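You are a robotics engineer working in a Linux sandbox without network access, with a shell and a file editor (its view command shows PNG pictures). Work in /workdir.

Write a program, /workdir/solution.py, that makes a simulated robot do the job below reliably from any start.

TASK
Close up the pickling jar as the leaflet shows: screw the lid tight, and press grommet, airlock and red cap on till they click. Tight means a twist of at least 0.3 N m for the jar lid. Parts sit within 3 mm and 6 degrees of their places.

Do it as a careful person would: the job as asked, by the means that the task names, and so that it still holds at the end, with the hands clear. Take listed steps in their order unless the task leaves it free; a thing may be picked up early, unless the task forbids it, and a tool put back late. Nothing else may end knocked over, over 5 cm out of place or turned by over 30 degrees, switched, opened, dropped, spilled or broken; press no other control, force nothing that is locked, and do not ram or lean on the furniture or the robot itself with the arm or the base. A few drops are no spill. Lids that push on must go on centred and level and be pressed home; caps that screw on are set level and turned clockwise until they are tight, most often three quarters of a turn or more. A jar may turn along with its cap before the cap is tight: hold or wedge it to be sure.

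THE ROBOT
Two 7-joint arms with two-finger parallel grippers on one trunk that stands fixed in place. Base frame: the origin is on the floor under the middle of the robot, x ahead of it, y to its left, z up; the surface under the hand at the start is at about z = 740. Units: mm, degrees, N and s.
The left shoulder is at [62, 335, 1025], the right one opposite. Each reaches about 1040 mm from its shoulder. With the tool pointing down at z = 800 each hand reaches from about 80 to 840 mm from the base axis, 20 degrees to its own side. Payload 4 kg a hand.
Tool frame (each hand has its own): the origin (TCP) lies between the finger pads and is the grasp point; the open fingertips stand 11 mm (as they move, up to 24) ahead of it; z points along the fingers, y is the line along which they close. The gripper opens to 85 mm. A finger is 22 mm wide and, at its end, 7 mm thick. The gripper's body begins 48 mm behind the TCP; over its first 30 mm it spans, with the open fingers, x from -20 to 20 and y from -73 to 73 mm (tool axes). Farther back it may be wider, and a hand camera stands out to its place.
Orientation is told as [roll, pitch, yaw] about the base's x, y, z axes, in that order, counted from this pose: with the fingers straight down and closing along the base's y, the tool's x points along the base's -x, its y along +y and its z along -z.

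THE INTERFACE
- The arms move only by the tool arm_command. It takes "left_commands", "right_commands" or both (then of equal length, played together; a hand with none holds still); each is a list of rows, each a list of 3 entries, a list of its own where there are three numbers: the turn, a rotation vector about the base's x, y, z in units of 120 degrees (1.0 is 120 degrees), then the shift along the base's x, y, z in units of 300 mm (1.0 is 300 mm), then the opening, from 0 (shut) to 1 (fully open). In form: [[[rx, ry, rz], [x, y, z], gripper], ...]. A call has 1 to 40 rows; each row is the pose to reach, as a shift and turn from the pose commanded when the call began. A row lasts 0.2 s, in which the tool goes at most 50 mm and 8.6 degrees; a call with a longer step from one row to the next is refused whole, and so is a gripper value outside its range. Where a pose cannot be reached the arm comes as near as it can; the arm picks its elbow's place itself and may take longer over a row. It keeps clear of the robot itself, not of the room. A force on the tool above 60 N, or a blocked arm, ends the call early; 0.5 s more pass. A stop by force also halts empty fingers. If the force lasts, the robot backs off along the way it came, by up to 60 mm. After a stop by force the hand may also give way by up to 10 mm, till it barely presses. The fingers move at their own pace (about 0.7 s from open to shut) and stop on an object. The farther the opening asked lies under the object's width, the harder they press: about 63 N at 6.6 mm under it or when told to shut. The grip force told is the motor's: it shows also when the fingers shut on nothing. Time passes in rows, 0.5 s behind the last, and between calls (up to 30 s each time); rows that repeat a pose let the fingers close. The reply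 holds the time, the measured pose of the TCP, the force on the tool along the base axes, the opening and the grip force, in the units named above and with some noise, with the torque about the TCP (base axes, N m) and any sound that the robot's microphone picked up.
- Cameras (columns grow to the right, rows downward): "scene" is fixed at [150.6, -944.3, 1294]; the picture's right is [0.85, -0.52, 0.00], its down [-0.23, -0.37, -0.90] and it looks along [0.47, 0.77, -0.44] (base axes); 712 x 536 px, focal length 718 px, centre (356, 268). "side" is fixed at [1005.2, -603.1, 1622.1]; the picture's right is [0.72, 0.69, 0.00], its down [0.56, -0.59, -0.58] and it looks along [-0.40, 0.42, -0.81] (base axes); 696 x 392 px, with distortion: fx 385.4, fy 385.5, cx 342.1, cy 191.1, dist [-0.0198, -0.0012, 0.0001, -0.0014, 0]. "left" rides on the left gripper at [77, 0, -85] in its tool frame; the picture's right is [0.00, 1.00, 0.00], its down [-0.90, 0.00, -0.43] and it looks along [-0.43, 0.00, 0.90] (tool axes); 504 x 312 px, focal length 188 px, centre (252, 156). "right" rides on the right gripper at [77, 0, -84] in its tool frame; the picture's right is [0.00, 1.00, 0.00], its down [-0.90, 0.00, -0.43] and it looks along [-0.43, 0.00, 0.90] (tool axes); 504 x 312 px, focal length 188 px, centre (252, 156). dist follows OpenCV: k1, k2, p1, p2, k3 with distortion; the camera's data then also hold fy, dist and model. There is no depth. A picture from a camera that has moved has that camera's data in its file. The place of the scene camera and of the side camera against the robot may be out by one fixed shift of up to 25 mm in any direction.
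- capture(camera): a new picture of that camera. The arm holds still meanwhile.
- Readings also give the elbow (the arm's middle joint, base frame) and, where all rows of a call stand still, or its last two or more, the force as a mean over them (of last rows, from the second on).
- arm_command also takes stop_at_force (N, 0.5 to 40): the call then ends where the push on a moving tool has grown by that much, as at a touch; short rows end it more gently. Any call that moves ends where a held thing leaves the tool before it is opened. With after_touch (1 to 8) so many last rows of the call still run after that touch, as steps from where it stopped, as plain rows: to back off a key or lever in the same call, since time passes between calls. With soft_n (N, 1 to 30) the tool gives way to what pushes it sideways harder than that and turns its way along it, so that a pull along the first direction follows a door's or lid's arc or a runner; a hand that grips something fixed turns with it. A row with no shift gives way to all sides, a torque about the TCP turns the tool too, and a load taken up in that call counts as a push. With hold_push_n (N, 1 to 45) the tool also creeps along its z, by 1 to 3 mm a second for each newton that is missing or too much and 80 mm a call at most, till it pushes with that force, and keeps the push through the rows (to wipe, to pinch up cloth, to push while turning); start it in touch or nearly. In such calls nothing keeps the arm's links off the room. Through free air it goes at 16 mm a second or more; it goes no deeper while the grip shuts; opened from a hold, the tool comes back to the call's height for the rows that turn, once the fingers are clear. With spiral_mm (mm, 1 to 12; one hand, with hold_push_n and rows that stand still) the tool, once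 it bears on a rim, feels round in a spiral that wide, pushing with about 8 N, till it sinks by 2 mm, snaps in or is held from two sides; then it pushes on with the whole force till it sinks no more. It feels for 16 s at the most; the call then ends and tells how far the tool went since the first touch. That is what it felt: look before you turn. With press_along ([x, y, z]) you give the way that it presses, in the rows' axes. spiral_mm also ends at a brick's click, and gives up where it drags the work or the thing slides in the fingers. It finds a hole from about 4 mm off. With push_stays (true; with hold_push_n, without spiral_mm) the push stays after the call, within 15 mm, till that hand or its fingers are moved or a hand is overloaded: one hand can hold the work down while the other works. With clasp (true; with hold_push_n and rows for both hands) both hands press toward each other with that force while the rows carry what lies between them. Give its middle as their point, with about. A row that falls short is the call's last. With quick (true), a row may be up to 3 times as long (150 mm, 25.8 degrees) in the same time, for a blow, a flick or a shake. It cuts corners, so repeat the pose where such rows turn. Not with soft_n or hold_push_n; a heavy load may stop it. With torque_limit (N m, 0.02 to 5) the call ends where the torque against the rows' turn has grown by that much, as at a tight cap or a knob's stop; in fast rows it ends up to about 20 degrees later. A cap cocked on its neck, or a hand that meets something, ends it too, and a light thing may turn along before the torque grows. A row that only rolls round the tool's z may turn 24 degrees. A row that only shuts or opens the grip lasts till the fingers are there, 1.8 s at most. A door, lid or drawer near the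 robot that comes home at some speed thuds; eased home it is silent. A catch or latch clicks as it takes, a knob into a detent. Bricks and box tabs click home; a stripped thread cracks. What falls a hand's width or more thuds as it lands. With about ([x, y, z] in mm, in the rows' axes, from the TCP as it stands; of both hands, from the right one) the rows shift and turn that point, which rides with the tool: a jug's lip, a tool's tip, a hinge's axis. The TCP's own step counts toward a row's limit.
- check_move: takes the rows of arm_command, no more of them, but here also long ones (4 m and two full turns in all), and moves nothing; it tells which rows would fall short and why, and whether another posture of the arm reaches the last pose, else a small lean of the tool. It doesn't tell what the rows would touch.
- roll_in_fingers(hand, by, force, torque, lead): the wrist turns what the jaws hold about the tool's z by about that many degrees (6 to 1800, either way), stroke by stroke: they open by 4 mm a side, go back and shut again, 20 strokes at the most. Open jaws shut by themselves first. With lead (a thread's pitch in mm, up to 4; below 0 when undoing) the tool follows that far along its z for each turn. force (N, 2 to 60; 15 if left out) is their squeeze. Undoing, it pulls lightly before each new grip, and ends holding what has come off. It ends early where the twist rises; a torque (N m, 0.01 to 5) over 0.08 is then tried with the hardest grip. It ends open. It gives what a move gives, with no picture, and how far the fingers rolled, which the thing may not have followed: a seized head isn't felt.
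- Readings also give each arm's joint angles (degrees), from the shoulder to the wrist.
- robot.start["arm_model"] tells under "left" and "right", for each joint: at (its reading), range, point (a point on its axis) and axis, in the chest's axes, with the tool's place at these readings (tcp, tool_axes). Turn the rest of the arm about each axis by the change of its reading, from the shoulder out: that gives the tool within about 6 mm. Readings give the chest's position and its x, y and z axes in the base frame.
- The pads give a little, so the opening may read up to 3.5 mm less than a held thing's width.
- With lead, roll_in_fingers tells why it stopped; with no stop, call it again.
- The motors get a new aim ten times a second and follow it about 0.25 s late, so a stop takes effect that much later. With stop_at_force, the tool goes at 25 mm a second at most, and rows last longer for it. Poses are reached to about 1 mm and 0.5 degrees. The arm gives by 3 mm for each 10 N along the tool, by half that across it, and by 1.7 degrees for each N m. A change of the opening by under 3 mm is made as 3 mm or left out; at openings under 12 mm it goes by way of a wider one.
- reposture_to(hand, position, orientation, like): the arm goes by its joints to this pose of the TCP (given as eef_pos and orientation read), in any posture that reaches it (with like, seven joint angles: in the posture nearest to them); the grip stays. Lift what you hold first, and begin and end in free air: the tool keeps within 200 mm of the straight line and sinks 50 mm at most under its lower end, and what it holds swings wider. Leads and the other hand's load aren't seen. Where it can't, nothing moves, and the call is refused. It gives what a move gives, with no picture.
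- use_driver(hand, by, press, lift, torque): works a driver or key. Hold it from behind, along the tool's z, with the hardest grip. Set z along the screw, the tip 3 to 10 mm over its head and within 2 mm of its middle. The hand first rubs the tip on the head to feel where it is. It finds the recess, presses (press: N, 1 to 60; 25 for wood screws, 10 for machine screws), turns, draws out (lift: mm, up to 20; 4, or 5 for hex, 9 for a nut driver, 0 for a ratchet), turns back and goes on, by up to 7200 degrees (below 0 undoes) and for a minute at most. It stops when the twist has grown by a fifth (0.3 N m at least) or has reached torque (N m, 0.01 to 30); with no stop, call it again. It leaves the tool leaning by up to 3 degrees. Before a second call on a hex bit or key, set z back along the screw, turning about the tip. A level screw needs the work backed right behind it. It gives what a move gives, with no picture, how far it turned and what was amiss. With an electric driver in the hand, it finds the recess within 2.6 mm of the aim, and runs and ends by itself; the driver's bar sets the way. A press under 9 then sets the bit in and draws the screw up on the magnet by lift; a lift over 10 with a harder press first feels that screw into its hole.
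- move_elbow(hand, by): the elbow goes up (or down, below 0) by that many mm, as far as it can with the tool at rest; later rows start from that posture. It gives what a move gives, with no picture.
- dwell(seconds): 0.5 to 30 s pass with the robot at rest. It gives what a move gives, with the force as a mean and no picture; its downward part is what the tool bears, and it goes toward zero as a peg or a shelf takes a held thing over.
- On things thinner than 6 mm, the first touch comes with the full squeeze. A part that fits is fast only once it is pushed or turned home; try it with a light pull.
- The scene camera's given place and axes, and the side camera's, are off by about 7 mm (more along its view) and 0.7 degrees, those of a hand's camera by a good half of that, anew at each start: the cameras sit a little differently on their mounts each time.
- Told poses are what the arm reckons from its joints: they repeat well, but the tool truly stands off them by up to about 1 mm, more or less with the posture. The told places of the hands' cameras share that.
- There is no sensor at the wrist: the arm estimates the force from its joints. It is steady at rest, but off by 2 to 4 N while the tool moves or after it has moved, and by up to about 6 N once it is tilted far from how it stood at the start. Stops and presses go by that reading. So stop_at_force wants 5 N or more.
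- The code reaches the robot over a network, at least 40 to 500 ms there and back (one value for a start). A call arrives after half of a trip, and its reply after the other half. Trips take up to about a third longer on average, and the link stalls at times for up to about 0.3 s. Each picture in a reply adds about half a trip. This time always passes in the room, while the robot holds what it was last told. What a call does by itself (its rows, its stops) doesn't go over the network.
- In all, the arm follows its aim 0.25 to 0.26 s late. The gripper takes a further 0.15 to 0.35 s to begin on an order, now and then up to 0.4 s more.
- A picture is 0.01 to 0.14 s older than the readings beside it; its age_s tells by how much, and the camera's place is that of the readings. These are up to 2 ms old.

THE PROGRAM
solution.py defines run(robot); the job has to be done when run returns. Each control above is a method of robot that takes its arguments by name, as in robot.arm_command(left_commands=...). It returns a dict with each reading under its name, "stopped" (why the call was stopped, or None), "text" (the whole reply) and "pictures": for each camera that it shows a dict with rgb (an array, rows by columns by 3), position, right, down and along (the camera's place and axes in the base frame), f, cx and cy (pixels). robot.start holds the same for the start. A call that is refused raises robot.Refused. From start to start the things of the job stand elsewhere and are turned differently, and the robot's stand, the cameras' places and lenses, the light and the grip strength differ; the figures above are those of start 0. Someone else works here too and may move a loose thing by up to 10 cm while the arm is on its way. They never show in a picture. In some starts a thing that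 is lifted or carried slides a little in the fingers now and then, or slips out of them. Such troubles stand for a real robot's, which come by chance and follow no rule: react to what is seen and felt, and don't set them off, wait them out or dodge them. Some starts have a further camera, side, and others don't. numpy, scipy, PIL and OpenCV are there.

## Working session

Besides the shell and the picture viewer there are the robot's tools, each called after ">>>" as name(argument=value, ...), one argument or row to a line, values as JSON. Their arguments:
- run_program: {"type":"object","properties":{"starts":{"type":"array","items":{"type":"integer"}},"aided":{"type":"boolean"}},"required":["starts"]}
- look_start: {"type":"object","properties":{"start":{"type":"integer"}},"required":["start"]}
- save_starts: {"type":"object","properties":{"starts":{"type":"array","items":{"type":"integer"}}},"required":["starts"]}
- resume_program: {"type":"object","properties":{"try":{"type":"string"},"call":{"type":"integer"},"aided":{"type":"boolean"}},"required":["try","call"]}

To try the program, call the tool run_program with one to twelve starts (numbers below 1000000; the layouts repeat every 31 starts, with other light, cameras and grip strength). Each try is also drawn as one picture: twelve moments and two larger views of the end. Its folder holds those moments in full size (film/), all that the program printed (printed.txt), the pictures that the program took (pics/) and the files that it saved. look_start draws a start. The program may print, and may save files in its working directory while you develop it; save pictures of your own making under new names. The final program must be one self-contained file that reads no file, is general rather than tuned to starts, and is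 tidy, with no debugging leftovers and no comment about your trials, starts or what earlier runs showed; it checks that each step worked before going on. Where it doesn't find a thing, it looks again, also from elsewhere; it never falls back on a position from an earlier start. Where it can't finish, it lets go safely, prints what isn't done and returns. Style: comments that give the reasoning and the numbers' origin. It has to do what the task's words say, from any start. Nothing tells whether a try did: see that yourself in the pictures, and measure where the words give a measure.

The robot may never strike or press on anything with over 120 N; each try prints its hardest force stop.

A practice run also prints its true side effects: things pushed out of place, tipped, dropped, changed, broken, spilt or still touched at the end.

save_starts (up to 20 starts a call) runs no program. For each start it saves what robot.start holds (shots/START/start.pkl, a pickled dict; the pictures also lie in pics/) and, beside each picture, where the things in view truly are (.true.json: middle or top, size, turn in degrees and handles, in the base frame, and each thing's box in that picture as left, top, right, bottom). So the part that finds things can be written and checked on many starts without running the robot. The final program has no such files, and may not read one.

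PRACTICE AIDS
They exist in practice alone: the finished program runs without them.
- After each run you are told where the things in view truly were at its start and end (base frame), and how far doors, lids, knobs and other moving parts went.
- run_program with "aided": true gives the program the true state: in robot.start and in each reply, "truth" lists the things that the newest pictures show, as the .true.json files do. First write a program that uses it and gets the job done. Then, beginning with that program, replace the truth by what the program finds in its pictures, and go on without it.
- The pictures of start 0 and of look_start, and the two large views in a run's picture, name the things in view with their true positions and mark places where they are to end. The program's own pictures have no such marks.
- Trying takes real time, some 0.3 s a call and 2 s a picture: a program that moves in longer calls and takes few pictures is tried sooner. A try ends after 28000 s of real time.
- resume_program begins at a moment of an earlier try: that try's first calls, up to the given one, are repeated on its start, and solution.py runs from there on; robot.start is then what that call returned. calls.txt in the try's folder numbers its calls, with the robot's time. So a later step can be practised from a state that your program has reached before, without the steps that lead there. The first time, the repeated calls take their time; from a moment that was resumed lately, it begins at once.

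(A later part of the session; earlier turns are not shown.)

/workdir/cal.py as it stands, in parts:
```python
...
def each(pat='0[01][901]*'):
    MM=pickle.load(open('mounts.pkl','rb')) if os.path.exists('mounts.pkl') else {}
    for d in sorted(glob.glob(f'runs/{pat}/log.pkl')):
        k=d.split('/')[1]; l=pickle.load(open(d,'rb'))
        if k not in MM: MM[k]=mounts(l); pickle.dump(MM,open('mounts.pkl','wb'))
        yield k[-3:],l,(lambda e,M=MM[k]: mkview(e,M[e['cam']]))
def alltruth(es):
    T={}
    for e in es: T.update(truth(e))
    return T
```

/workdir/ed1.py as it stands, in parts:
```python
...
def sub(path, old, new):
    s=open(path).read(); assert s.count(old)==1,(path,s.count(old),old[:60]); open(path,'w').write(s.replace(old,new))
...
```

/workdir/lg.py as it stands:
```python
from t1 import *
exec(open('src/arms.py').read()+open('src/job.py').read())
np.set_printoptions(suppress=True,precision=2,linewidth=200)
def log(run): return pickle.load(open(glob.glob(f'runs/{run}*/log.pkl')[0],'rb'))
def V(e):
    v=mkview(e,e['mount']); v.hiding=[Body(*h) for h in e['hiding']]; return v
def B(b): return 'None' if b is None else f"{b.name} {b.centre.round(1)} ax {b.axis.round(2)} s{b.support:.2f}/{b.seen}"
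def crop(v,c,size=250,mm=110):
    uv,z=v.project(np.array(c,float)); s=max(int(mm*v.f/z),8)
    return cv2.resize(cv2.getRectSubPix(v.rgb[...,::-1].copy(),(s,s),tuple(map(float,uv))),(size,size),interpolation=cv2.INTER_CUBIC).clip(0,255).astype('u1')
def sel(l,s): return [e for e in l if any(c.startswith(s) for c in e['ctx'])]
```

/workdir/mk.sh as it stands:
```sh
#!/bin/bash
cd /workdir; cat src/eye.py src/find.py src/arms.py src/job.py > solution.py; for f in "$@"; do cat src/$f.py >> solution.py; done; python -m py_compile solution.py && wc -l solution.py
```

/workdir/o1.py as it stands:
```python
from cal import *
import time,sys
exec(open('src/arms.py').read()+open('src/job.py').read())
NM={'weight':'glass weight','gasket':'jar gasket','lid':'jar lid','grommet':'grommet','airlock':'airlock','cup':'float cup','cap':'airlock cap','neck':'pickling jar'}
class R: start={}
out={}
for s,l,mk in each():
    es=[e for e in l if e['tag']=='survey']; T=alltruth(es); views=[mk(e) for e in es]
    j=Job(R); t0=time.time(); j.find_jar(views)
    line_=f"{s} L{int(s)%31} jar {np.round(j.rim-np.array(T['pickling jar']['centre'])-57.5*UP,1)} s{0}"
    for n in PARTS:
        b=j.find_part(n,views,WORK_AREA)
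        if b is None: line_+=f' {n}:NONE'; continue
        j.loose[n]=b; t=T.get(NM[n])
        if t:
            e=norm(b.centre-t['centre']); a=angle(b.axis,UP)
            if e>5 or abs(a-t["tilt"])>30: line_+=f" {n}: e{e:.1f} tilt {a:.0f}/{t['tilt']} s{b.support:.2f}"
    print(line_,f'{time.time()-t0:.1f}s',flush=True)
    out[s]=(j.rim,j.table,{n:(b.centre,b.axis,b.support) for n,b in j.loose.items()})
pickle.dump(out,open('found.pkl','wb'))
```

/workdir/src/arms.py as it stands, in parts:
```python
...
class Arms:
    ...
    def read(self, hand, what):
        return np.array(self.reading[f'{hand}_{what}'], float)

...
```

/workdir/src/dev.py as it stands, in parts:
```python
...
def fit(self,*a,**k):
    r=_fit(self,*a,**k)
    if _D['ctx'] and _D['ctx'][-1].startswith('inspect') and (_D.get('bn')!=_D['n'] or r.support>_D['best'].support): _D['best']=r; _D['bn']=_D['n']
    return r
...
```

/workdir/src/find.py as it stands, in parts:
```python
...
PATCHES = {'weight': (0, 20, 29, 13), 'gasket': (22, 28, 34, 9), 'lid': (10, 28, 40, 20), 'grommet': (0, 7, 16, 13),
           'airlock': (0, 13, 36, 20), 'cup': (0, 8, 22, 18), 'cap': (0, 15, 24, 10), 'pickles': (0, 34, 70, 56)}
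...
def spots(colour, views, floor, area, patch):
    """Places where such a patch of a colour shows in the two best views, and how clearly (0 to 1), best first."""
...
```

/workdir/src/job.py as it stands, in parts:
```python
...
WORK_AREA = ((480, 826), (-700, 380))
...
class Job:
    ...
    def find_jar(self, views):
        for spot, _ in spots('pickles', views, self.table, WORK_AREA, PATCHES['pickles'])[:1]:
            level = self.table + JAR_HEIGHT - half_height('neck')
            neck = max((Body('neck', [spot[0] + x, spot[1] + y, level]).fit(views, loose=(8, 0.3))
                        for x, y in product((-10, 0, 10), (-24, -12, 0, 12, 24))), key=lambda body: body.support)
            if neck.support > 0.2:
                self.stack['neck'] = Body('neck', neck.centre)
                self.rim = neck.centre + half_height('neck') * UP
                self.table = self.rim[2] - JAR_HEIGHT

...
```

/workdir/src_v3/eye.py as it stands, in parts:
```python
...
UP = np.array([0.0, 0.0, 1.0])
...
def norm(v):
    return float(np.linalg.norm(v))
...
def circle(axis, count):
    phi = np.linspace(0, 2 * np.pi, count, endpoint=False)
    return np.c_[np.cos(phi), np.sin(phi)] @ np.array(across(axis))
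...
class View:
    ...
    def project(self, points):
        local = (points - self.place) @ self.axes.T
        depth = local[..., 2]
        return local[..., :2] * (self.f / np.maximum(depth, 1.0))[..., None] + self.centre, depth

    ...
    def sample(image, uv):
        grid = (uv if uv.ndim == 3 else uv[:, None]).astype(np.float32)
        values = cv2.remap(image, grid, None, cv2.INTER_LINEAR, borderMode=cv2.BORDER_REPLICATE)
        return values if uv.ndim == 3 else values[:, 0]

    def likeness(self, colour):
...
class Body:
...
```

```bash
cd /workdir; cat cal.py | head -60; cat ed1.py; cat > o3.py <<'E'
from cal import *
import time,sys
exec(open('src/arms.py').read()+open('src/job.py').read())
for s,l,mk in each():
    es=[e for e in l if e['tag']=='survey']; T=alltruth(es); views=[mk(e) for e in es]
    c=np.array(T['pickling jar']['centre'])
    sp=spots('pickles', views, 740, WORK_AREA, PATCHES['pickles'])[:3]
    print(s,int(s)%31,[(np.round(p[:2]-c[:2]).tolist(),round(sc,2)) for p,sc in sp])
E
python o3.py
```

```text
from dat import *
import os
exec(open('src/eye.py').read()+open('src/find.py').read())
def mkview(e,mount=np.zeros(6)):
    h=e['cam']; o='left' if h=='right' else 'right'
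    return View(e['pic'],[(*e[k],e['w'][k]) for k in(h,o)],mount)
def mounts(l): return {h:calibrate([mkview(e) for e in l if e['cam']==h and e['tag']!='survey' and e['w'][h]>84])[0] for h in('left','right')}
def each(pat='0[01][901]*'):
    MM=pickle.load(open('mounts.pkl','rb')) if os.path.exists('mounts.pkl') else {}
    for d in sorted(glob.glob(f'runs/{pat}/log.pkl')):
        k=d.split('/')[1]; l=pickle.load(open(d,'rb'))
        if k not in MM: MM[k]=mounts(l); pickle.dump(MM,open('mounts.pkl','wb'))
        yield k[-3:],l,(lambda e,M=MM[k]: mkview(e,M[e['cam']]))
def alltruth(es):
    T={}
    for e in es: T.update(truth(e))
    return T
import re
def sub(path, old, new):
    s=open(path).read(); assert s.count(old)==1,(path,s.count(old),old[:60]); open(path,'w').write(s.replace(old,new))
def func(path, name, new, indent='    '):
    s=open(path).read()
    m=re.search(r'^%s(@staticmethod\n%s)?def %s\(.*?(?=^\n*(?:%s(?:def |@|# ---)|def |class |[A-Z_]+ = )|\Z)'%(indent,indent,name,indent),s,re.S|re.M); assert m,name
    open(path,'w').write(s[:m.start()]+new.strip('\n')+'\n'+s[m.end():] if new else s[:m.start()]+s[m.end():].lstrip('\n'))
124 0 [([0.0, -6.0], 0.83), ([-130.0, 294.0], 0.19)]
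125 1 [([8.0, 2.0], 0.84), ([-150.0, 220.0], 0.27)]
126 2 [([0.0, 8.0], 0.83), ([4.0, 306.0], 0.27)]
127 3 [([0.0, 16.0], 0.81), ([-38.0, 354.0], 0.16), ([-220.0, 210.0], 0.14)]
128 4 [([0.0, 8.0], 0.84), ([-116.0, 274.0], 0.19)]
129 5 [([0.0, 10.0], 0.82), ([48.0, 140.0], 0.18), ([-220.0, 222.0], 0.13)]
130 6 [([2.0, 8.0], 0.82), ([-66.0, 130.0], 0.18)]
131 7 [([8.0, 2.0], 0.84), ([-136.0, 212.0], 0.3)]
132 8 [([0.0, -24.0], 0.58)]
133 9 [([-2.0, -16.0], 0.82), ([44.0, 320.0], 0.2)]
134 10 [([6.0, 0.0], 0.87), ([2.0, 326.0], 0.21)]
135 11 [([2.0, 8.0], 0.86), ([-26.0, 154.0], 0.23)]
136 12 [([0.0, -6.0], 0.81), ([-130.0, 256.0], 0.17)]
137 13 [([2.0, 10.0], 0.71)]
138 14 [([2.0, -4.0], 0.76), ([-56.0, 128.0], 0.21)]
139 15 [([0.0, 12.0], 0.81), ([-66.0, 122.0], 0.18)]
140 16 [([0.0, 14.0], 0.84), ([-86.0, 318.0], 0.28)]
141 17 [([-2.0, 0.0], 0.85), ([-146.0, 270.0], 0.3)]
142 18 [([-2.0, 10.0], 0.85), ([-128.0, -26.0], 0.22)]
143 19 [([-2.0, 12.0], 0.85), ([40.0, 192.0], 0.3)]
144 20 [([-4.0, 10.0], 0.85), ([30.0, 292.0], 0.21)]
145 21 [([-2.0, 18.0], 0.84), ([-108.0, -90.0], 0.22)]
146 22 [([6.0, 2.0], 0.85), ([-114.0, -2.0], 0.14)]
147 23 [([4.0, -8.0], 0.78), ([-220.0, 292.0], 0.15), ([-66.0, 348.0], 0.14)]
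148 24 [([2.0, 14.0], 0.81), ([-12.0, 314.0], 0.29), ([-60.0, -332.0], 0.27)]
149 25 [([0.0, 8.0], 0.77), ([-110.0, -58.0], 0.12)]
150 26 [([-2.0, 16.0], 0.77), ([44.0, 130.0], 0.15)]
151 27 [([-2.0, 8.0], 0.86), ([32.0, 144.0], 0.24)]
152 28 [([-2.0, -4.0], 0.76), ([-102.0, 94.0], 0.15), ([-116.0, 18.0], 0.14)]
153 29 [([0.0, -4.0], 0.83), ([-92.0, 106.0], 0.19)]
154 30 [([0.0, -10.0], 0.8), ([-114.0, 10.0], 0.17)]
```

```bash
cd /workdir; cat > o3.py <<'E'
from cal import *
import time,sys
exec(open('src/arms.py').read()+open('src/job.py').read())
for s,l,mk in each():
    es=[e for e in l if e['tag']=='survey']; T=alltruth(es); views=[mk(e) for e in es]
    c=np.array(T['pickling jar']['centre'])
    spot=spots('pickles', views, 740, WORK_AREA, PATCHES['pickles'])[0][0]
    level=740+115-11.5
    fits=sorted((Body('neck', [spot[0] + x, spot[1] + y, level]).fit(views, loose=(8, 0.3)) for x, y in product((-10, 0, 10), (-24, -12, 0, 12, 24))),key=lambda b:-b.support)
    print(s,int(s)%31,[(np.round(b.centre-c-46*UP,1).tolist(),round(b.support,2)) for b in fits[:2]], round(sum(norm(b.centre-c-46*UP)<4 for b in fits)))
    if s=='132':
        from PIL import Image
        Image.fromarray(np.vstack([np.hstack([e['pic']['rgb'] for e in es[:2]]),np.hstack([e['pic']['rgb'] for e in es[2:4]])])).save('v/a.png')
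E
python o3.py
```

```text
124 0 [([0.2, 0.2, -1.6], 0.35), ([0.2, 0.2, -1.6], 0.35)] 12
125 1 [([0.3, 0.4, -2.8], 0.31), ([0.3, 0.0, -2.2], 0.31)] 12
126 2 [([-0.2, -0.6, -0.5], 0.38), ([-0.2, -0.6, -0.6], 0.38)] 12
127 3 [([0.6, 0.1, -1.4], 0.37), ([0.6, 0.1, -1.4], 0.37)] 9
128 4 [([1.3, 1.2, -0.6], 0.37), ([1.3, 1.1, -0.6], 0.37)] 11
129 5 [([0.1, -0.5, -0.2], 0.42), ([0.0, -0.5, -0.2], 0.42)] 10
130 6 [([1.1, 0.3, -2.3], 0.3), ([1.1, 0.3, -2.3], 0.3)] 12
131 7 [([-0.1, 0.5, -1.1], 0.38), ([-0.1, 0.4, -1.1], 0.38)] 10
132 8 [([0.5, 1.2, -2.4], 0.19), ([0.6, 1.3, -2.6], 0.19)] 2
133 9 [([0.6, 1.3, -0.0], 0.39), ([0.5, 1.3, -0.0], 0.39)] 9
134 10 [([-0.4, -1.7, -2.3], 0.3), ([-0.5, -1.8, -2.4], 0.3)] 13
135 11 [([-0.2, -1.2, -1.4], 0.37), ([-0.2, -1.1, -1.4], 0.37)] 12
136 12 [([0.8, 0.4, 0.1], 0.36), ([0.8, 0.4, 0.1], 0.36)] 12
137 13 [([-0.1, -0.3, 0.2], 0.33), ([-0.1, -0.3, 0.2], 0.33)] 6
138 14 [([-0.1, -0.7, -1.4], 0.41), ([-0.1, -0.7, -1.4], 0.41)] 10
139 15 [([0.1, 1.6, -2.1], 0.34), ([0.1, 1.6, -2.1], 0.34)] 11
140 16 [([-0.2, -0.1, 0.2], 0.42), ([-0.2, -0.1, 0.2], 0.42)] 10
141 17 [([0.2, 0.1, -1.0], 0.31), ([0.1, 0.2, -0.8], 0.3)] 13
142 18 [([0.3, 1.4, -1.8], 0.35), ([0.4, 1.4, -1.9], 0.35)] 11
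143 19 [([-0.6, -0.7, -2.3], 0.37), ([-0.6, -0.7, -2.3], 0.37)] 11
144 20 [([-0.3, -0.4, -0.5], 0.42), ([-0.3, -0.4, -0.5], 0.42)] 10
145 21 [([-0.1, -0.4, 0.4], 0.42), ([-0.1, -0.4, 0.4], 0.42)] 9
146 22 [([-0.5, 0.2, -1.6], 0.37), ([-0.5, 0.2, -1.6], 0.37)] 11
147 23 [([0.6, -0.7, -2.4], 0.33), ([0.5, -0.5, -2.1], 0.33)] 9
148 24 [([-0.3, -0.1, -1.3], 0.28), ([-0.3, -0.1, -1.4], 0.28)] 9
149 25 [([-0.7, 0.5, 0.1], 0.35), ([-0.7, 0.5, 0.1], 0.35)] 8
150 26 [([-0.4, -0.7, 0.2], 0.37), ([-0.4, -0.7, 0.2], 0.37)] 9
151 27 [([-0.5, -0.7, -1.3], 0.37), ([-0.5, -0.6, -1.3], 0.37)] 12
152 28 [([-0.8, -0.9, 1.3], 0.34), ([-0.8, -1.0, 1.3], 0.34)] 9
153 29 [([0.5, -0.4, -0.6], 0.37), ([0.5, -0.4, -0.6], 0.37)] 12
154 30 [([-0.2, -0.4, -2.0], 0.38), ([-0.2, -0.5, -2.0], 0.38)] 10
```

View /workdir/v/a.png

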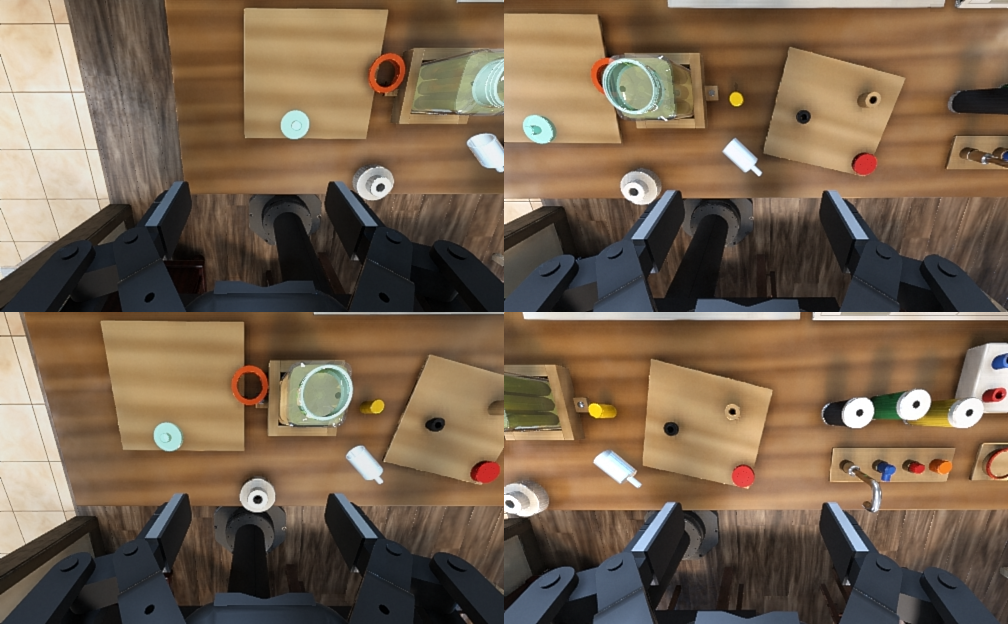

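```bash
cd /workdir; cat > o3.py <<'E'
from cal import *
import time,sys
exec(open('src/arms.py').read()+open('src/job.py').read())
for s,l,mk in each():
    es=[e for e in l if e['tag']=='survey']; T=alltruth(es); views=[mk(e) for e in es]
    c=np.array(T['pickling jar']['centre'])
    spot=spots('pickles', views, 740, WORK_AREA, PATCHES['pickles'])[0][0]
    level=740+115-11.5
    fits=sorted((Body('neck', [spot[0] + x, spot[1] + y, level]).fit(views, loose=(8, 0.3)) for x, y in product((-10, 0, 10), range(-36,37,12))),key=lambda b:-b.support)
    wrong=[b for b in fits if norm(b.centre-c-46*UP)>4]
    b=fits[0]
    per=[round(Body('neck',b.centre).fit([v],(2.5,),loose=(.01,.01)).support,2) for v in views]
    print(s,int(s)%31,round(fits[0].support,2),[(np.round(b.centre-c-46*UP,1).tolist(),round(b.support,2)) for b in wrong[:1]], len(fits)-len(wrong),per)
    if s=='132':
        for v in views[1:3]:
            uv,_=v.project(c+57.5*UP+27*circle(UP,24)); print(np.round(np.median(v.sample(v.tone,uv),0),2), v.sample(v.likeness('neck'),uv).mean())
E
python o3.py
```

```text
124 0 0.35 [([2.9, -8.9, -12.1], 0.12)] 12 [0.0, 0.5, 0.29, 0.21]
125 1 0.31 [([4.8, -4.4, -4.1], 0.11)] 12 [0.06, 0.34, 0.37, 0.0]
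126 2 0.38 [([-0.2, -11.3, -6.1], 0.09)] 12 [0.25, 0.36, 0.42, 0.0]
127 3 0.37 [([2.1, -3.5, -9.1], 0.19)] 9 [0.25, 0.41, 0.37, 0.0]
128 4 0.37 [([0.5, -8.4, -7.9], 0.13)] 11 [0.17, 0.41, 0.4, 0.0]
129 5 0.42 [([1.9, 4.3, -6.7], 0.18)] 10 [0.33, 0.41, 0.45, 0.0]
130 6 0.3 [([-0.0, -13.5, -2.2], 0.08)] 12 [0.19, 0.33, 0.32, 0.05]
131 7 0.38 [([2.0, 6.1, 5.0], 0.11)] 10 [0.3, 0.4, 0.39, 0.0]
132 8 0.19 [([0.8, 3.5, -5.1], 0.16)] 3 [0.07, 0.26, 0.15, 0.0]
[-0.32 -0.02  0.59] 0.6926775
[-0.32 -0.01  0.7 ] 0.62530035
133 9 0.39 [([2.1, -4.1, -7.3], 0.17)] 12 [0.0, 0.42, 0.4, 0.1]
134 10 0.3 [([2.7, -10.1, -3.3], 0.06)] 13 [0.26, 0.31, 0.31, 0.01]
135 11 0.37 [([-2.2, -20.3, 5.6], 0.06)] 12 [0.33, 0.39, 0.35, 0.0]
136 12 0.36 [([-3.7, 21.6, 12.9], 0.07)] 12 [0.39, 0.38, 0.35, 0.27]
137 13 0.33 [([0.5, -6.7, -11.5], 0.16)] 6 [0.2, 0.37, 0.33, 0.0]
138 14 0.41 [([1.6, -11.9, -13.0], 0.12)] 10 [0.0, 0.52, 0.34, 0.34]
139 15 0.34 [([-0.7, 4.0, 1.8], 0.25)] 11 [0.22, 0.3, 0.39, 0.0]
140 16 0.42 [([0.3, 4.5, -5.9], 0.16)] 12 [0.36, 0.42, 0.42, 0.0]
141 17 0.31 [([-2.0, 7.7, 5.8], 0.1)] 13 [0.0, 0.4, 0.31, 0.08]
142 18 0.35 [([-2.0, 6.5, 4.9], 0.14)] 11 [0.19, 0.31, 0.43, 0.0]
143 19 0.37 [([-0.5, -2.1, -3.9], 0.25)] 12 [0.31, 0.35, 0.39, 0.0]
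144 20 0.42 [([-0.1, 8.5, 8.4], 0.1)] 10 [0.32, 0.44, 0.42, 0.0]
145 21 0.42 [([-3.7, -11.5, -2.0], 0.06)] 11 [0.4, 0.43, 0.42, 0.0]
146 22 0.37 [([-1.1, 9.8, 0.2], 0.09)] 11 [0.28, 0.38, 0.4, 0.0]
147 23 0.33 [([2.9, -6.0, -9.1], 0.15)] 9 [0.0, 0.44, 0.37, 0.15]
148 24 0.28 [([-5.8, 53.4, -1.7], 0.05)] 12 [0.28, 0.19, 0.35, 0.0]
149 25 0.35 [([-0.3, -5.6, -12.1], 0.21)] 8 [0.24, 0.35, 0.38, 0.0]
150 26 0.37 [([0.5, -6.1, -10.3], 0.17)] 9 [0.28, 0.41, 0.35, 0.07]
151 27 0.37 [([-2.4, -16.9, 2.1], 0.07)] 12 [0.24, 0.41, 0.4, 0.03]
152 28 0.34 [([2.0, 10.6, -9.3], 0.15)] 9 [0.0, 0.6, 0.1, 0.21]
153 29 0.37 [([0.6, -5.0, -6.8], 0.16)] 12 [0.0, 0.44, 0.33, 0.26]
154 30 0.38 [([1.0, -6.6, -10.4], 0.15)] 10 [0.0, 0.44, 0.33, 0.35]
```

```bash
cd /workdir; python - <<'E'
from ed1 import *
sub('src/job.py',"product((-10, 0, 10), (-24, -12, 0, 12, 24))","product((-10, 0, 10), range(-36, 37, 12))")
sub('src/job.py',"if neck.support > 0.2:","if neck.support > 0.15:")
E
time python o1.py
```

```text
124 L0 jar [ 0.2  0.2 -1.6] s0 4.6s
125 L1 jar [ 0.3  0.4 -2.8] s0 4.0s
126 L2 jar [-0.2 -0.6 -0.5] s0 4.1s
127 L3 jar [ 0.6  0.1 -1.4] s0 4.1s
128 L4 jar [ 1.3  1.2 -0.6] s0 3.5s
129 L5 jar [ 0.1 -0.5 -0.2] s0 3.9s
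130 L6 jar [ 1.1  0.3 -2.3] s0 gasket: e7.4 tilt 175/0 s0.39 9.6s
131 L7 jar [-0.1  0.5 -1.1] s0 4.2s
132 L8 jar [ 0.5  1.2 -2.4] s0 4.5s
133 L9 jar [ 0.6  1.3 -0. ] s0 4.6s
134 L10 jar [-0.4 -1.7 -2.3] s0 8.7s
135 L11 jar [-0.2 -1.2 -1.4] s0 4.0s
136 L12 jar [0.8 0.4 0.1] s0 4.3s
137 L13 jar [-0.1 -0.3  0.2] s0 4.1s
138 L14 jar [-0.1 -0.7 -1.4] s0 4.0s
139 L15 jar [ 0.1  1.6 -2.1] s0 4.3s
140 L16 jar [-0.2 -0.1  0.2] s0 4.4s
141 L17 jar [ 0.2  0.1 -1. ] s0 4.6s
142 L18 jar [ 0.3  1.4 -1.8] s0 grommet: e3.4 tilt 30/0 s0.56 4.2s
143 L19 jar [-0.6 -0.7 -2.3] s0 3.9s
144 L20 jar [-0.3 -0.4 -0.5] s0 4.4s
145 L21 jar [-0.1 -0.4  0.4] s0 4.1s
146 L22 jar [-0.5  0.2 -1.6] s0 3.6s
147 L23 jar [ 0.6 -0.7 -2.4] s0 4.3s
148 L24 jar [-0.3 -0.1 -1.3] s0 gasket: e5.3 tilt 9/0 s0.33 9.1s
149 L25 jar [-0.7  0.5  0.1] s0 4.7s
150 L26 jar [-0.4 -0.7  0.2] s0 4.1s
151 L27 jar [-0.5 -0.7 -1.3] s0 4.3s
152 L28 jar [-0.8 -0.9  1.3] s0 weight: e5.6 tilt 3/0 s0.46 18.9s
153 L29 jar [ 0.5 -0.4 -0.6] s0 4.6s
154 L30 jar [-0.2 -0.4 -2. ] s0 5.1s
real	2m41.299s
user	2m41.292s
sys	0m0.171s
```

```bash
cd /workdir; cat stub.py | head -80; time python stub.py 2>&1 | tail -30; cat ev.sh sg.sh
```

```text
from lg import *
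class Stub:
    class Refused(Exception): pass
    def __init__(s):
        s.p={h:Pose(np.array([450,1.15*SHOULDERS[h][1],980.]),leaning(25,0)) for h in OTHER}; s.w={h:85. for h in OTHER}; s.start=s.reply(); s.path=[]
    def reply(s):
        r={'stopped':None}
        for h in OTHER:
            r[h+'_eef_pos']=s.p[h].place; r[h+'_orientation']=Rotation.from_matrix(s.p[h].axes@DOWN_AXES).as_euler('xyz',degrees=True)
            r[h+'_grip_width']=s.w[h]; r[h+'_grip_force']=3; r[h+'_joint angles']=[0]*7
        return r
    def check_move(s,**k): return {}
    def arm_command(s,**k):
        for h in OTHER:
            p0=s.p[h]
            for t,d,o in k.get(h+'_commands',[]):
                n=Pose(p0.place+np.array(d)*300,turn(np.array(t)*120)@p0.axes)
                assert norm(n.place-s.p[h].place)<50 and norm(turn_between(s.p[h].axes,n.axes))<(8.6 if norm(n.place-s.p[h].place)>.1 else 24)
                s.p[h]=n; s.w[h]=o*85 or s.hard; s.path.append((dict(s.p),dict(s.w)))
        return s.reply()
def mk():
    s=Stub(); j=Job(s); j.rim=np.array([700,-150,855.]); j.stack['neck']=Body('neck',j.rim-11.5*UP); j.look=lambda h:None; j.refit=lambda h,v:None
    return s,j
if __name__=='__main__':
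  from scipy.spatial import cKDTree
  for name in PARTS:
    for c in ([600,100,0],[600,-350,0]):
        s,j=mk(); b=Body(name,np.array(c)+(740+half_height(name))*UP,-UP); j.loose[name]=b
        g=j.options(b,True)[0]; s.hard=g.grip.width; j.go_near(g); j.close_on(b,g); s.path=[]; s.hard=PARTS[name].top.width
        j.gripping=lambda h:True
        try: t=j.hand_over(g.hand)
        except Trouble as e: print(name,e); continue
        gap=min(cKDTree(placed(hand_points(round(w['left']))[0],[p['left']])[0]).query(placed(hand_points(round(w['right']))[0],[p['right']])[0])[0].min() for p,w in s.path)
        low=min(placed(hand_points(85)[0],[p[t]])[0][:,2].min() for p,w in s.path); k=j.taken[t]
        print(name,g.hand,g.slant,'taker slant',k.slant,'z',k.pose.axes[:,2],'x',k.pose.axes[:,0],'bend',round(wrist_bend(t,k.pose)),'gap',round(gap,1),'low',round(low),j.held[t].axis)
weight right 10 taker slant 30 z [ 0.5  -0.86  0.08] x [ 0.87  0.5  -0.04] bend -90 gap 3.4 low 910 [ 0.5   0.   -0.87]
weight right 10 taker slant 30 z [ 0.5  -0.86  0.08] x [ 0.87  0.5  -0.04] bend -90 gap 3.4 low 910 [ 0.5  -0.   -0.87]
gasket left 10 taker slant 10 z [0.17 0.98 0.09] x [ 0.98 -0.17 -0.02] bend -91 gap 2.7 low 886 [ 0.17 -0.   -0.98]
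gasket right 10 taker slant 30 z [ 0.5  -0.86  0.08] x [ 0.87  0.5  -0.04] bend -88 gap 10.5 low 934 [ 0.5   0.   -0.87]
lid right 10 taker slant 30 z [ 0.5  -0.86  0.08] x [ 0.87  0.5  -0.04] bend -90 gap 16.2 low 910 [ 0.5  -0.   -0.87]
lid right 10 taker slant 30 z [ 0.5  -0.86  0.08] x [ 0.87  0.5  -0.04] bend -90 gap 16.2 low 910 [ 0.5  -0.   -0.87]
grommet right 10 taker slant 30 z [ 0.5  -0.86  0.08] x [ 0.87  0.5  -0.04] bend -90 gap 1.5 low 910 [ 0.5  -0.   -0.87]
grommet right 10 taker slant 30 z [ 0.5  -0.86  0.08] x [ 0.87  0.5  -0.04] bend -90 gap 1.5 low 910 [ 0.5   0.   -0.87]
airlock right 10 taker slant 30 z [ 0.5  -0.86  0.08] x [ 0.87  0.5  -0.04] bend -90 gap 20.8 low 911 [ 0.5   0.   -0.87]
airlock right 10 taker slant 30 z [ 0.5  -0.86  0.08] x [ 0.87  0.5  -0.04] bend -90 gap 20.8 low 911 [ 0.5   0.   -0.87]
cup right 10 taker slant 30 z [ 0.5  -0.86  0.08] x [ 0.87  0.5  -0.04] bend -91 gap 11.8 low 910 [ 0.5   0.   -0.87]
cup right 10 taker slant 30 z [ 0.5  -0.86  0.08] x [ 0.87  0.5  -0.04] bend -91 gap 11.8 low 910 [ 0.5  -0.   -0.87]
cap right 10 taker slant 30 z [ 0.5  -0.86  0.08] x [ 0.87  0.5  -0.04] bend -90 gap 12.6 low 911 [ 0.5  -0.   -0.87]
cap right 10 taker slant 30 z [ 0.5  -0.86  0.08] x [ 0.87  0.5  -0.04] bend -90 gap 12.6 low 911 [ 0.5  -0.   -0.87]
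#!/bin/bash
# ev.sh RUNPREFIX [regex]: key events of each run
for d in runs/$1*/; do n=${d##*start}; n=${n%/}; echo "== $d L$((n%31)) $(tail -1 $d/dbg.txt)"; grep -v '  \. ' $d/dbg.txt | grep -E "${2:-TROUBLE|Traceback|Error|untwist|put_down|lift_off|retrieve|inspect False|take False|pop|thud|crack}" | cut -c1-${3:-190}; done
#!/bin/bash
# sg.sh run from-regex to-regex [maxlines] : compact log segment
sed -n "/$2/,/$3/p" runs/$1*/dbg.txt | sed -E "s/ Tz [-0-9.]+//; s/#[0-9]+ +//; s/ q \[[^]]*\]//; s/\{'stopped': 'stopped in row ([0-9]+) \([a-z ]*\): the ([a-z]+ [a-z]+).*/STOP \1 \2/; s/ tool \[/ t[/" | grep -v "${X:-line_up}" | cut -c1-${W:-140} | head -${4:-60}
real	0m5.295s
user	0m5.469s
sys	0m0.030s
```

```bash
cd /workdir; ./mk.sh dev
```

```text
1568 solution.py
```

>>> run_program(
  starts=[173,181,1024,186],
  aided=true,
)

```text
start 173: the program ran to its end; ended at 690 s after 359 calls; force stops 0; side effects: none; picture: runs/016_start173/film.png
truly, at the start (base frame, mm): glass weight middle [559.0, -128.0, 751.0], turned -14.0 degrees; jar gasket middle [630.0, 18.0, 750.0], turned -8.0 degrees; float cup middle [733.0, -460.0, 756.0], turned -27.0 degrees; jar lid middle [557.0, 270.0, 762.0], turned -90.0 degrees; grommet middle [632.0, -221.0, 756.0], turned 164.0 degrees; airlock middle [812.0, -344.0, 757.0], turned 6.0 degrees; airlock cap middle [785.0, -198.0, 746.0], turned -103.0 degrees; spout middle [576.0, -625.0, 801.0], turned -90.0 degrees; airlock board middle [607.0, -320.0, 757.0], turned -90.0 degrees; carbon cartridge middle [685.0, -595.0, 785.0], turned -90.0 degrees; lid board middle [635.0, 140.0, 744.0], turned -92.0 degrees; inlet elbow middle [589.0, -685.0, 766.0], turned -90.0 degrees; mineral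 cartridge middle [695.0, -665.0, 785.0], turned -90.0 degrees; pickling jar middle [700.0, -100.0, 797.0], turned -90.0 degrees
truly, at the end (base frame, mm): glass weight middle [701.0, -99.0, 843.0], turned -141.0 degrees; jar gasket middle [700.0, -100.0, 854.0], turned 15.0 degrees; float cup middle [701.0, -100.0, 914.0], turned 47.0 degrees; jar lid middle [700.0, -100.0, 860.0], turned -148.0 degrees; grommet middle [700.0, -100.0, 877.0], turned -171.0 degrees; airlock middle [700.0, -100.0, 901.0], turned -112.0 degrees; airlock cap middle [700.0, -100.0, 938.0], turned -105.0 degrees; airlock board middle [607.0, -320.0, 757.0], turned -90.0 degrees; spout middle [576.0, -625.0, 801.0], turned -90.0 degrees; carbon cartridge middle [685.0, -595.0, 785.0], turned -90.0 degrees; lid board middle [635.0, 140.0, 744.0], turned -92.0 degrees; inlet elbow middle [589.0, -685.0, 766.0], turned -90.0 degrees; mineral cartridge middle [695.0, -665.0, 785.0], turned -90.0 degrees; fittings board middle [595.0, -710.0, 751.0], turned -90.0 degrees; pickling jar middle [700.0, -100.0, 797.0], turned -94.0 degrees; drain stopper middle [595.0, -740.0, 762.0], turned -90.0 degrees
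glass weight: it slipped out of the fingers
The jar is closed up.

start 181: the program ran to its end; ended at 524 s after 300 calls; force stops 0; side effects: none; picture: runs/016_start181/film.png
truly, at the start (base frame, mm): glass weight middle [760.0, 17.0, 759.0], turned 179.0 degrees; jar gasket middle [551.0, 6.0, 749.0], turned -70.0 degrees; float cup middle [573.0, -102.0, 756.0], turned 98.0 degrees; jar lid middle [725.0, 149.0, 765.0], turned 4.0 degrees; grommet middle [690.0, -357.0, 756.0], turned -125.0 degrees; airlock middle [752.0, -193.0, 757.0], turned -151.0 degrees; airlock cap middle [663.0, -450.0, 754.0], turned -11.0 degrees; spout middle [576.0, -625.0, 801.0], turned -90.0 degrees; airlock board middle [680.0, -364.0, 757.0], turned -101.0 degrees; carbon cartridge middle [685.0, -595.0, 785.0], turned -90.0 degrees; inlet elbow middle [589.0, -685.0, 766.0], turned -90.0 degrees; mineral cartridge middle [695.0, -665.0, 785.0], turned -90.0 degrees
truly, at the end (base frame, mm): glass weight middle [699.0, -99.0, 843.0], turned 172.0 degrees; jar gasket middle [701.0, -100.0, 854.0], turned -77.0 degrees; float cup middle [700.0, -100.0, 914.0], turned 96.0 degrees; jar lid middle [700.0, -100.0, 860.0], turned -26.0 degrees; grommet middle [700.0, -100.0, 877.0], turned -96.0 degrees; airlock middle [700.0, -100.0, 901.0], turned -134.0 degrees; airlock cap middle [700.0, -100.0, 938.0], turned 33.0 degrees; spout middle [576.0, -625.0, 801.0], turned -90.0 degrees; airlock board middle [680.0, -364.0, 757.0], turned -101.0 degrees; carbon cartridge middle [685.0, -595.0, 785.0], turned -90.0 degrees; inlet elbow middle [589.0, -685.0, 766.0], turned -90.0 degrees; lid board middle [672.0, 119.0, 744.0], turned -93.0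 degrees; mineral cartridge middle [695.0, -665.0, 785.0], turned -90.0 degrees; fittings board middle [595.0, -710.0, 751.0], turned -90.0 degrees; pickling jar middle [700.0, -100.0, 797.0], turned -94.0 degrees; drain stopper middle [595.0, -740.0, 762.0], turned -90.0 degrees
The jar is closed up.

start 1024: the program ran to its end; ended at 995 s after 456 calls; force stops 0; side effects: none; picture: runs/016_start1024/film.png
truly, at the start (base frame, mm): glass weight middle [532.0, 157.0, 751.0], turned -56.0 degrees; jar gasket middle [541.0, -40.0, 745.0], turned -4.0 degrees; float cup middle [568.0, -144.0, 756.0], turned 54.0 degrees; jar lid middle [759.0, -6.0, 761.0], turned 98.0 degrees; grommet middle [592.0, -481.0, 748.0], turned 172.0 degrees; airlock middle [779.0, -408.0, 760.0], turned -52.0 degrees; airlock cap middle [574.0, -340.0, 752.0], turned 149.0 degrees; airlock board middle [670.0, -330.0, 757.0], turned -90.0 degrees; spout middle [576.0, -625.0, 801.0], turned -90.0 degrees; pickling jar middle [700.0, -100.0, 797.0], turned -90.0 degrees
truly, at the end (base frame, mm): glass weight middle [699.0, -100.0, 843.0], turned -77.0 degrees; jar gasket middle [700.0, -100.0, 854.0], turned 5.0 degrees; float cup middle [701.0, -100.0, 914.0], turned 61.0 degrees; jar lid middle [700.0, -100.0, 860.0], turned 98.0 degrees; grommet middle [700.0, -100.0, 877.0], turned -151.0 degrees; airlock middle [700.0, -100.0, 901.0], turned 157.0 degrees; airlock cap middle [700.0, -100.0, 938.0], turned -173.0 degrees; spout middle [576.0, -625.0, 801.0], turned -90.0 degrees; airlock board middle [675.0, -336.0, 757.0], turned -90.0 degrees; carbon cartridge middle [685.0, -595.0, 785.0], turned -90.0 degrees; inlet elbow middle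 [589.0, -685.0, 766.0], turned -90.0 degrees; lid board middle [670.0, 130.0, 744.0], turned -90.0 degrees; mineral cartridge middle [695.0, -665.0, 785.0], turned -90.0 degrees; fittings board middle [595.0, -710.0, 751.0], turned -90.0 degrees; pickling jar middle [700.0, -100.0, 797.0], turned -93.0 degrees; drain stopper middle [595.0, -740.0, 762.0], turned -90.0 degrees
gasket: the fingers closed to 10 mm without it
gasket: the fingers closed to 11 mm without it
gasket: the fingers closed to 11 mm without it
gasket: the fingers closed to 11 mm without it
gasket: the fingers closed to 11 mm without it
The jar is closed up.

start 186: the program ran to its end; ended at 575 s after 281 calls; force stops 0; side effects: none; picture: runs/016_start186/film.png
truly, at the start (base frame, mm): glass weight middle [558.0, 132.0, 757.0], turned -83.0 degrees; jar gasket middle [604.0, 23.0, 753.0], turned -100.0 degrees; float cup middle [790.0, -284.0, 756.0], turned -157.0 degrees; jar lid middle [541.0, -130.0, 757.0], turned 109.0 degrees; grommet middle [686.0, -464.0, 756.0], turned 171.0 degrees; airlock middle [750.0, -572.0, 757.0], turned -16.0 degrees; airlock cap middle [594.0, -320.0, 746.0], turned -34.0 degrees; airlock board middle [649.0, -482.0, 757.0], turned -70.0 degrees; lid board middle [655.0, 24.0, 744.0], turned -83.0 degrees; spout middle [576.0, -725.0, 801.0], turned -90.0 degrees; carbon cartridge middle [685.0, -695.0, 785.0], turned -90.0 degrees; pickling jar middle [700.0, -200.0, 797.0], turned -90.0 degrees; pickling jar leaflet middle [896.0, 25.0, 873.0], turned -88.0 degrees; inlet elbow middle [589.0, -785.0, 766.0], turned -90.0 degrees
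truly, at the end (base frame, mm): glass weight middle [699.0, -199.0, 843.0], turned -102.0 degrees; jar gasket middle [700.0, -201.0, 854.0], turned -109.0 degrees; float cup middle [698.0, -200.0, 914.0], turned -161.0 degrees; jar lid middle [700.0, -200.0, 860.0], turned 97.0 degrees; grommet middle [700.0, -200.0, 877.0], turned -153.0 degrees; airlock middle [700.0, -200.0, 901.0], turned 173.0 degrees; airlock cap middle [700.0, -200.0, 938.0], turned -6.0 degrees; airlock board middle [640.0, -472.0, 757.0], turned -64.0 degrees; pickling jar middle [700.0, -200.0, 797.0], turned -94.0 degrees; spout middle [576.0, -725.0, 801.0], turned -90.0 degrees; carbon cartridge middle [685.0, -695.0, 785.0], turned -90.0 degrees
gasket: it moved while the hand was on its way
The jar is closed up.
```

```bash
cd /workdir; ./ev.sh 016
```

```text
== runs/016_start1024/ L1 995s #456 cpu 34
101s #38 -- put_down left
177s #67 -- untwist right
177s #67 -- put_down left
214s #83 -- untwist left
289s #118 TROUBLE in close_on the fingers closed to 10 mm without it 
314s #130 TROUBLE in close_on the fingers closed to 11 mm without it 
339s #142 TROUBLE in close_on the fingers closed to 11 mm without it 
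365s #154 TROUBLE in close_on the fingers closed to 11 mm without it 
390s #166 TROUBLE in close_on the fingers closed to 11 mm without it 
447s #190 -- untwist right
490s #207 -- untwist left
679s #302 -- untwist right
834s #386 -- retrieve
837s #389 inspect False lid [698.0,-100.0,859.6] tilt 0.0 sup 0.78/49 ERR [-2.0,-0.0,-0.4] ttilt 0 off [-0.0,0.0,-77.5]
917s #422 -- untwist right
950s #438 -- untwist left
== runs/016_start173/ L18 690s #359 cpu 24
68s #27 HEARD thud F [-1.3,-0.2,0.1]
74s #31 TROUBLE in refit it slipped out of the fingers 
78s #33 -- retrieve
81s #36 inspect False neck [700.1,-98.7,844.0] tilt 0.0 sup 0.46/147 ERR [0.1,1.3,1.0] ttilt 0 off [0.0,0.0,0.5]
110s #47 -- untwist left
412s #207 -- untwist right
== runs/016_start181/ L26 524s #300 cpu 20
296s #161 -- untwist right
== runs/016_start186/ L0 575s #281 cpu 21
111s #46 TROUBLE in take it moved while the hand was on its way 
331s #159 -- untwist right
```

```bash
cd /workdir; X=line_up ./sg.sh 016_start1024 '== flip gasket' '^215s' 70
```

```text
44s == flip gasket
53s . r 12 [556.2,-181.7,828.4] [0.0,9.9,-148.2] F [-1.1,0.4,0.6] w 85.1 0.1 
57s . r 12 [418.5,38.4,829.4] [0.0,9.9,-148.3] F [-1.9,1.5,1.4] w 85.1 0.1 
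57s located right 2 gasket [539.2,-39.8,743.6] tilt 0.5 sup 0.61/209 ERR [-1.8,0.2,-1.4] ttilt 0 
57s grasp right cost 4.6 slant 10 lean 10 twist 1 open 25 w 11
62s . r 10 [541.8,-66.2,816.3] [-0.2,9.9,-149.9] F [-1.7,0.3,1.4] w 25.6 0.1 
63s . r 2 [542.6,-64.9,806.3] [0.1,10.2,-150.3] F [-1.6,2.6,2.0] w 25.6 0.0 
66s . r 9 [549.4,-61.1,767.3] [0.1,10.1,-149.7] F [-1.4,1.2,1.1] w 25.6 0.0 
67s . r 1 [549.0,-61.6,766.8] [0.1,10.0,-149.8] F [-2.1,2.4,2.1] w 10.2 42.6 
67s take True w 10.2 f 42.6 [-1.6,-23.7,23.3]
67s -- hand_over
73s . r 24 [613.7,-22.7,996.3] [-179.8,85.0,90.3] F [0.2,2.4,1.4] w 10.2 42.1 
78s . l 23 [589.6,75.5,1030.5] [0.0,40.2,90.0] F [0.2,0.3,2.4] w 85.1 0.1 
78s refit 2 gasket [590.2,0.8,996.9] tilt 83.9 sup 0.49/232 ERR [0.2,0.8,-0.1] ttilt 85 t[-1.4,-23.6,23.4] 11.2
78s grasp left cost 5.4 slant 10 lean 96 twist 43 open 21 w 7
86s . l 26 [577.2,75.2,1010.2] [96.0,-1.1,-168.3] F [1.0,0.0,5.3] w 21.1 0.0 
87s . l 2 [578.5,65.6,1011.0] [95.9,-1.1,-168.3] F [1.4,0.0,5.4] w 21.1 0.0 
90s . l 9 [587.0,25.8,1015.1] [96.3,-1.0,-168.0] F [0.7,0.4,5.4] w 21.1 0.0 
92s . l 1 [587.0,26.1,1015.2] [96.4,-1.3,-168.1] F [1.1,0.7,5.5] w 6.7 41.8 
92s take True w 6.7 f 41.8 [-1.7,-21.1,23.2]
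93s . r 1 [613.9,-22.7,996.3] [-179.7,85.0,90.5] F [-0.7,2.6,3.0] w 16.3 0.0 
95s . r 5 [613.9,-77.4,990.9] [-179.3,85.0,90.9] F [-0.7,3.4,5.4] w 16.3 0.1 
101s . r 29 [450.3,-385.1,980.1] [0.0,25.0,179.7] F [-0.5,-0.3,0.3] w 16.3 0.1 
101s -- put_down left
107s . l 23 [524.7,-54.1,806.7] [-0.1,10.3,141.7] F [-0.2,1.4,0.7] w 6.7 42.3 
110s . l 11 [523.8,-55.2,770.2] [0.3,10.0,141.8] F [-0.1,0.0,0.9] w 6.7 42.1 STOP 11 force on
111s . l 1 [523.8,-55.5,770.2] [-0.2,10.2,142.1] F [-3.2,0.6,5.9] w 6.7 41.7 
113s . l 1 [523.9,-55.2,770.1] [-0.1,10.2,142.0] F [0.1,-0.7,-0.4] w 12.2 0.0 
114s . l 5 [518.5,-50.7,821.2] [-0.3,9.9,142.1] F [1.0,0.8,0.4] w 12.2 0.1 
114s == flip cap
119s . l 17 [450.9,384.7,979.6] [0.1,25.0,179.9] F [0.3,0.7,-0.3] w 12.2 0.0 
123s . r 10 [510.3,-468.7,836.0] [0.1,9.9,179.6] F [-2.0,-0.5,0.3] w 85.1 0.0 
126s . r 12 [513.1,-208.9,836.4] [0.1,9.9,179.6] F [-0.3,2.1,4.0] w 85.1 0.1 
126s located right 2 cap [573.1,-339.3,750.9] tilt 17.9 sup 0.74/89 ERR [-0.9,0.7,-1.1] ttilt 20 
126s grasp right cost 4.9 slant 10 lean 28 twist 1 open 55 w 41
131s . r 9 [541.5,-340.4,813.7] [-0.2,28.0,-179.6] F [-2.0,1.7,1.9] w 55.0 0.0 
132s . r 2 [546.6,-339.7,805.1] [-0.2,28.0,-179.6] F [-1.1,1.2,3.3] w 55.0 0.0 
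135s . r 8 [565.0,-338.6,769.7] [0.0,27.5,-179.5] F [-2.6,2.0,3.3] w 55.0 0.1 
137s . r 1 [565.0,-338.6,770.1] [0.0,27.5,-179.5] F [-2.5,2.0,3.6] w 40.3 41.9 
137s take True w 40.3 f 41.9 [-1.8,0.0,20.8]
137s -- hand_over
144s . r 29 [589.9,-21.5,995.1] [-178.5,85.0,91.4] F [0.2,0.5,2.5] w 40.3 42.7 
150s . l 23 [589.7,74.5,1031.5] [0.3,40.0,90.1] F [-0.1,-0.4,2.9] w 85.1 0.0 
150s refit 2 cap [590.0,-0.0,995.6] tilt 86.8 sup 0.69/97 ERR [0.0,1.0,-0.4] ttilt 87 t[-1.5,0.0,21.4] 8.2
150s grasp left cost 4.0 slant 10 lean 93 twist 41 open 55 w 41
158s . l 25 [579.9,70.7,991.8] [92.9,-0.5,-170.0] F [1.0,-0.2,4.6] w 55.0 0.0 
159s . l 2 [580.8,58.8,992.7] [92.9,-0.5,-170.0] F [0.9,-0.1,5.1] w 55.0 0.0 
161s . l 8 [587.9,20.3,994.2] [93.4,-0.4,-170.1] F [1.5,-0.3,5.1] w 55.0 0.2 
163s . l 1 [587.9,20.8,994.2] [93.5,-0.3,-170.0] F [1.5,0.3,7.7] w 40.3 42.2 
163s take True w 40.3 f 42.2 [-1.5,0.0,20.9]
165s . r 1 [589.8,-21.8,996.1] [-177.2,84.7,92.7] F [-1.4,1.8,4.0] w 53.1 0.1 
166s . r 5 [589.5,-76.4,990.9] [-177.0,84.6,92.9] F [-1.6,5.5,4.8] w 53.1 0.0 
173s . r 29 [450.3,-384.9,979.7] [-0.2,24.6,-179.7] F [0.1,3.2,2.2] w 53.1 0.0 
177s . r 0 [450.1,-385.2,980.3] [0.1,0.0,179.8] F [-2.1,0.5,1.1] w 53.1 0.1 
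177s -- untwist right
177s -- put_down left
182s . l 22 [538.2,-38.1,804.5] [-0.1,10.0,141.9] F [-0.3,0.4,0.7] w 40.3 41.9 
185s . l 11 [537.3,-38.6,774.4] [-0.1,10.0,141.9] F [0.2,0.3,1.7] w 40.3 41.8 STOP 11 force on
187s . l 3 [537.3,-38.7,774.4] [-0.1,10.0,142.0] F [-0.4,0.4,2.3] w 40.3 42.2 STOP 3 force on
188s . l 1 [537.4,-38.8,774.4] [-0.1,10.0,141.9] F [0.1,0.0,1.4] w 53.1 0.0 
190s . l 5 [531.9,-34.8,828.7] [-0.1,10.0,141.9] F [0.7,0.6,0.0] w 53.1 0.1 
190s -- survey
193s . r 10 [559.7,-240.1,985.0] [-0.1,24.9,179.7] F [-2.1,2.2,1.7] w 53.1 0.0 
196s . r 11 [559.9,-459.9,985.1] [0.0,25.0,-179.8] F [-1.2,1.7,3.1] w 53.1 0.1 
199s . r 9 [450.1,-385.2,979.6] [0.1,25.0,-179.8] F [-1.1,1.1,3.5] w 53.1 0.0 
202s . l 13 [559.5,-20.0,985.3] [0.4,25.1,-179.9] F [1.5,0.8,-0.2] w 53.1 0.2 
206s . l 11 [560.6,199.8,984.7] [-0.1,25.0,179.8] F [0.5,1.4,-0.3] w 53.1 0.1 
209s . l 11 [450.0,385.0,979.8] [0.0,25.1,-179.7] F [1.0,0.6,-0.5] w 53.1 0.1 
214s . l 0 [449.9,385.3,980.0] [0.1,0.0,-180.0] F [-0.6,-0.1,0.0] w 53.1 0.1 
214s -- untwist left
```

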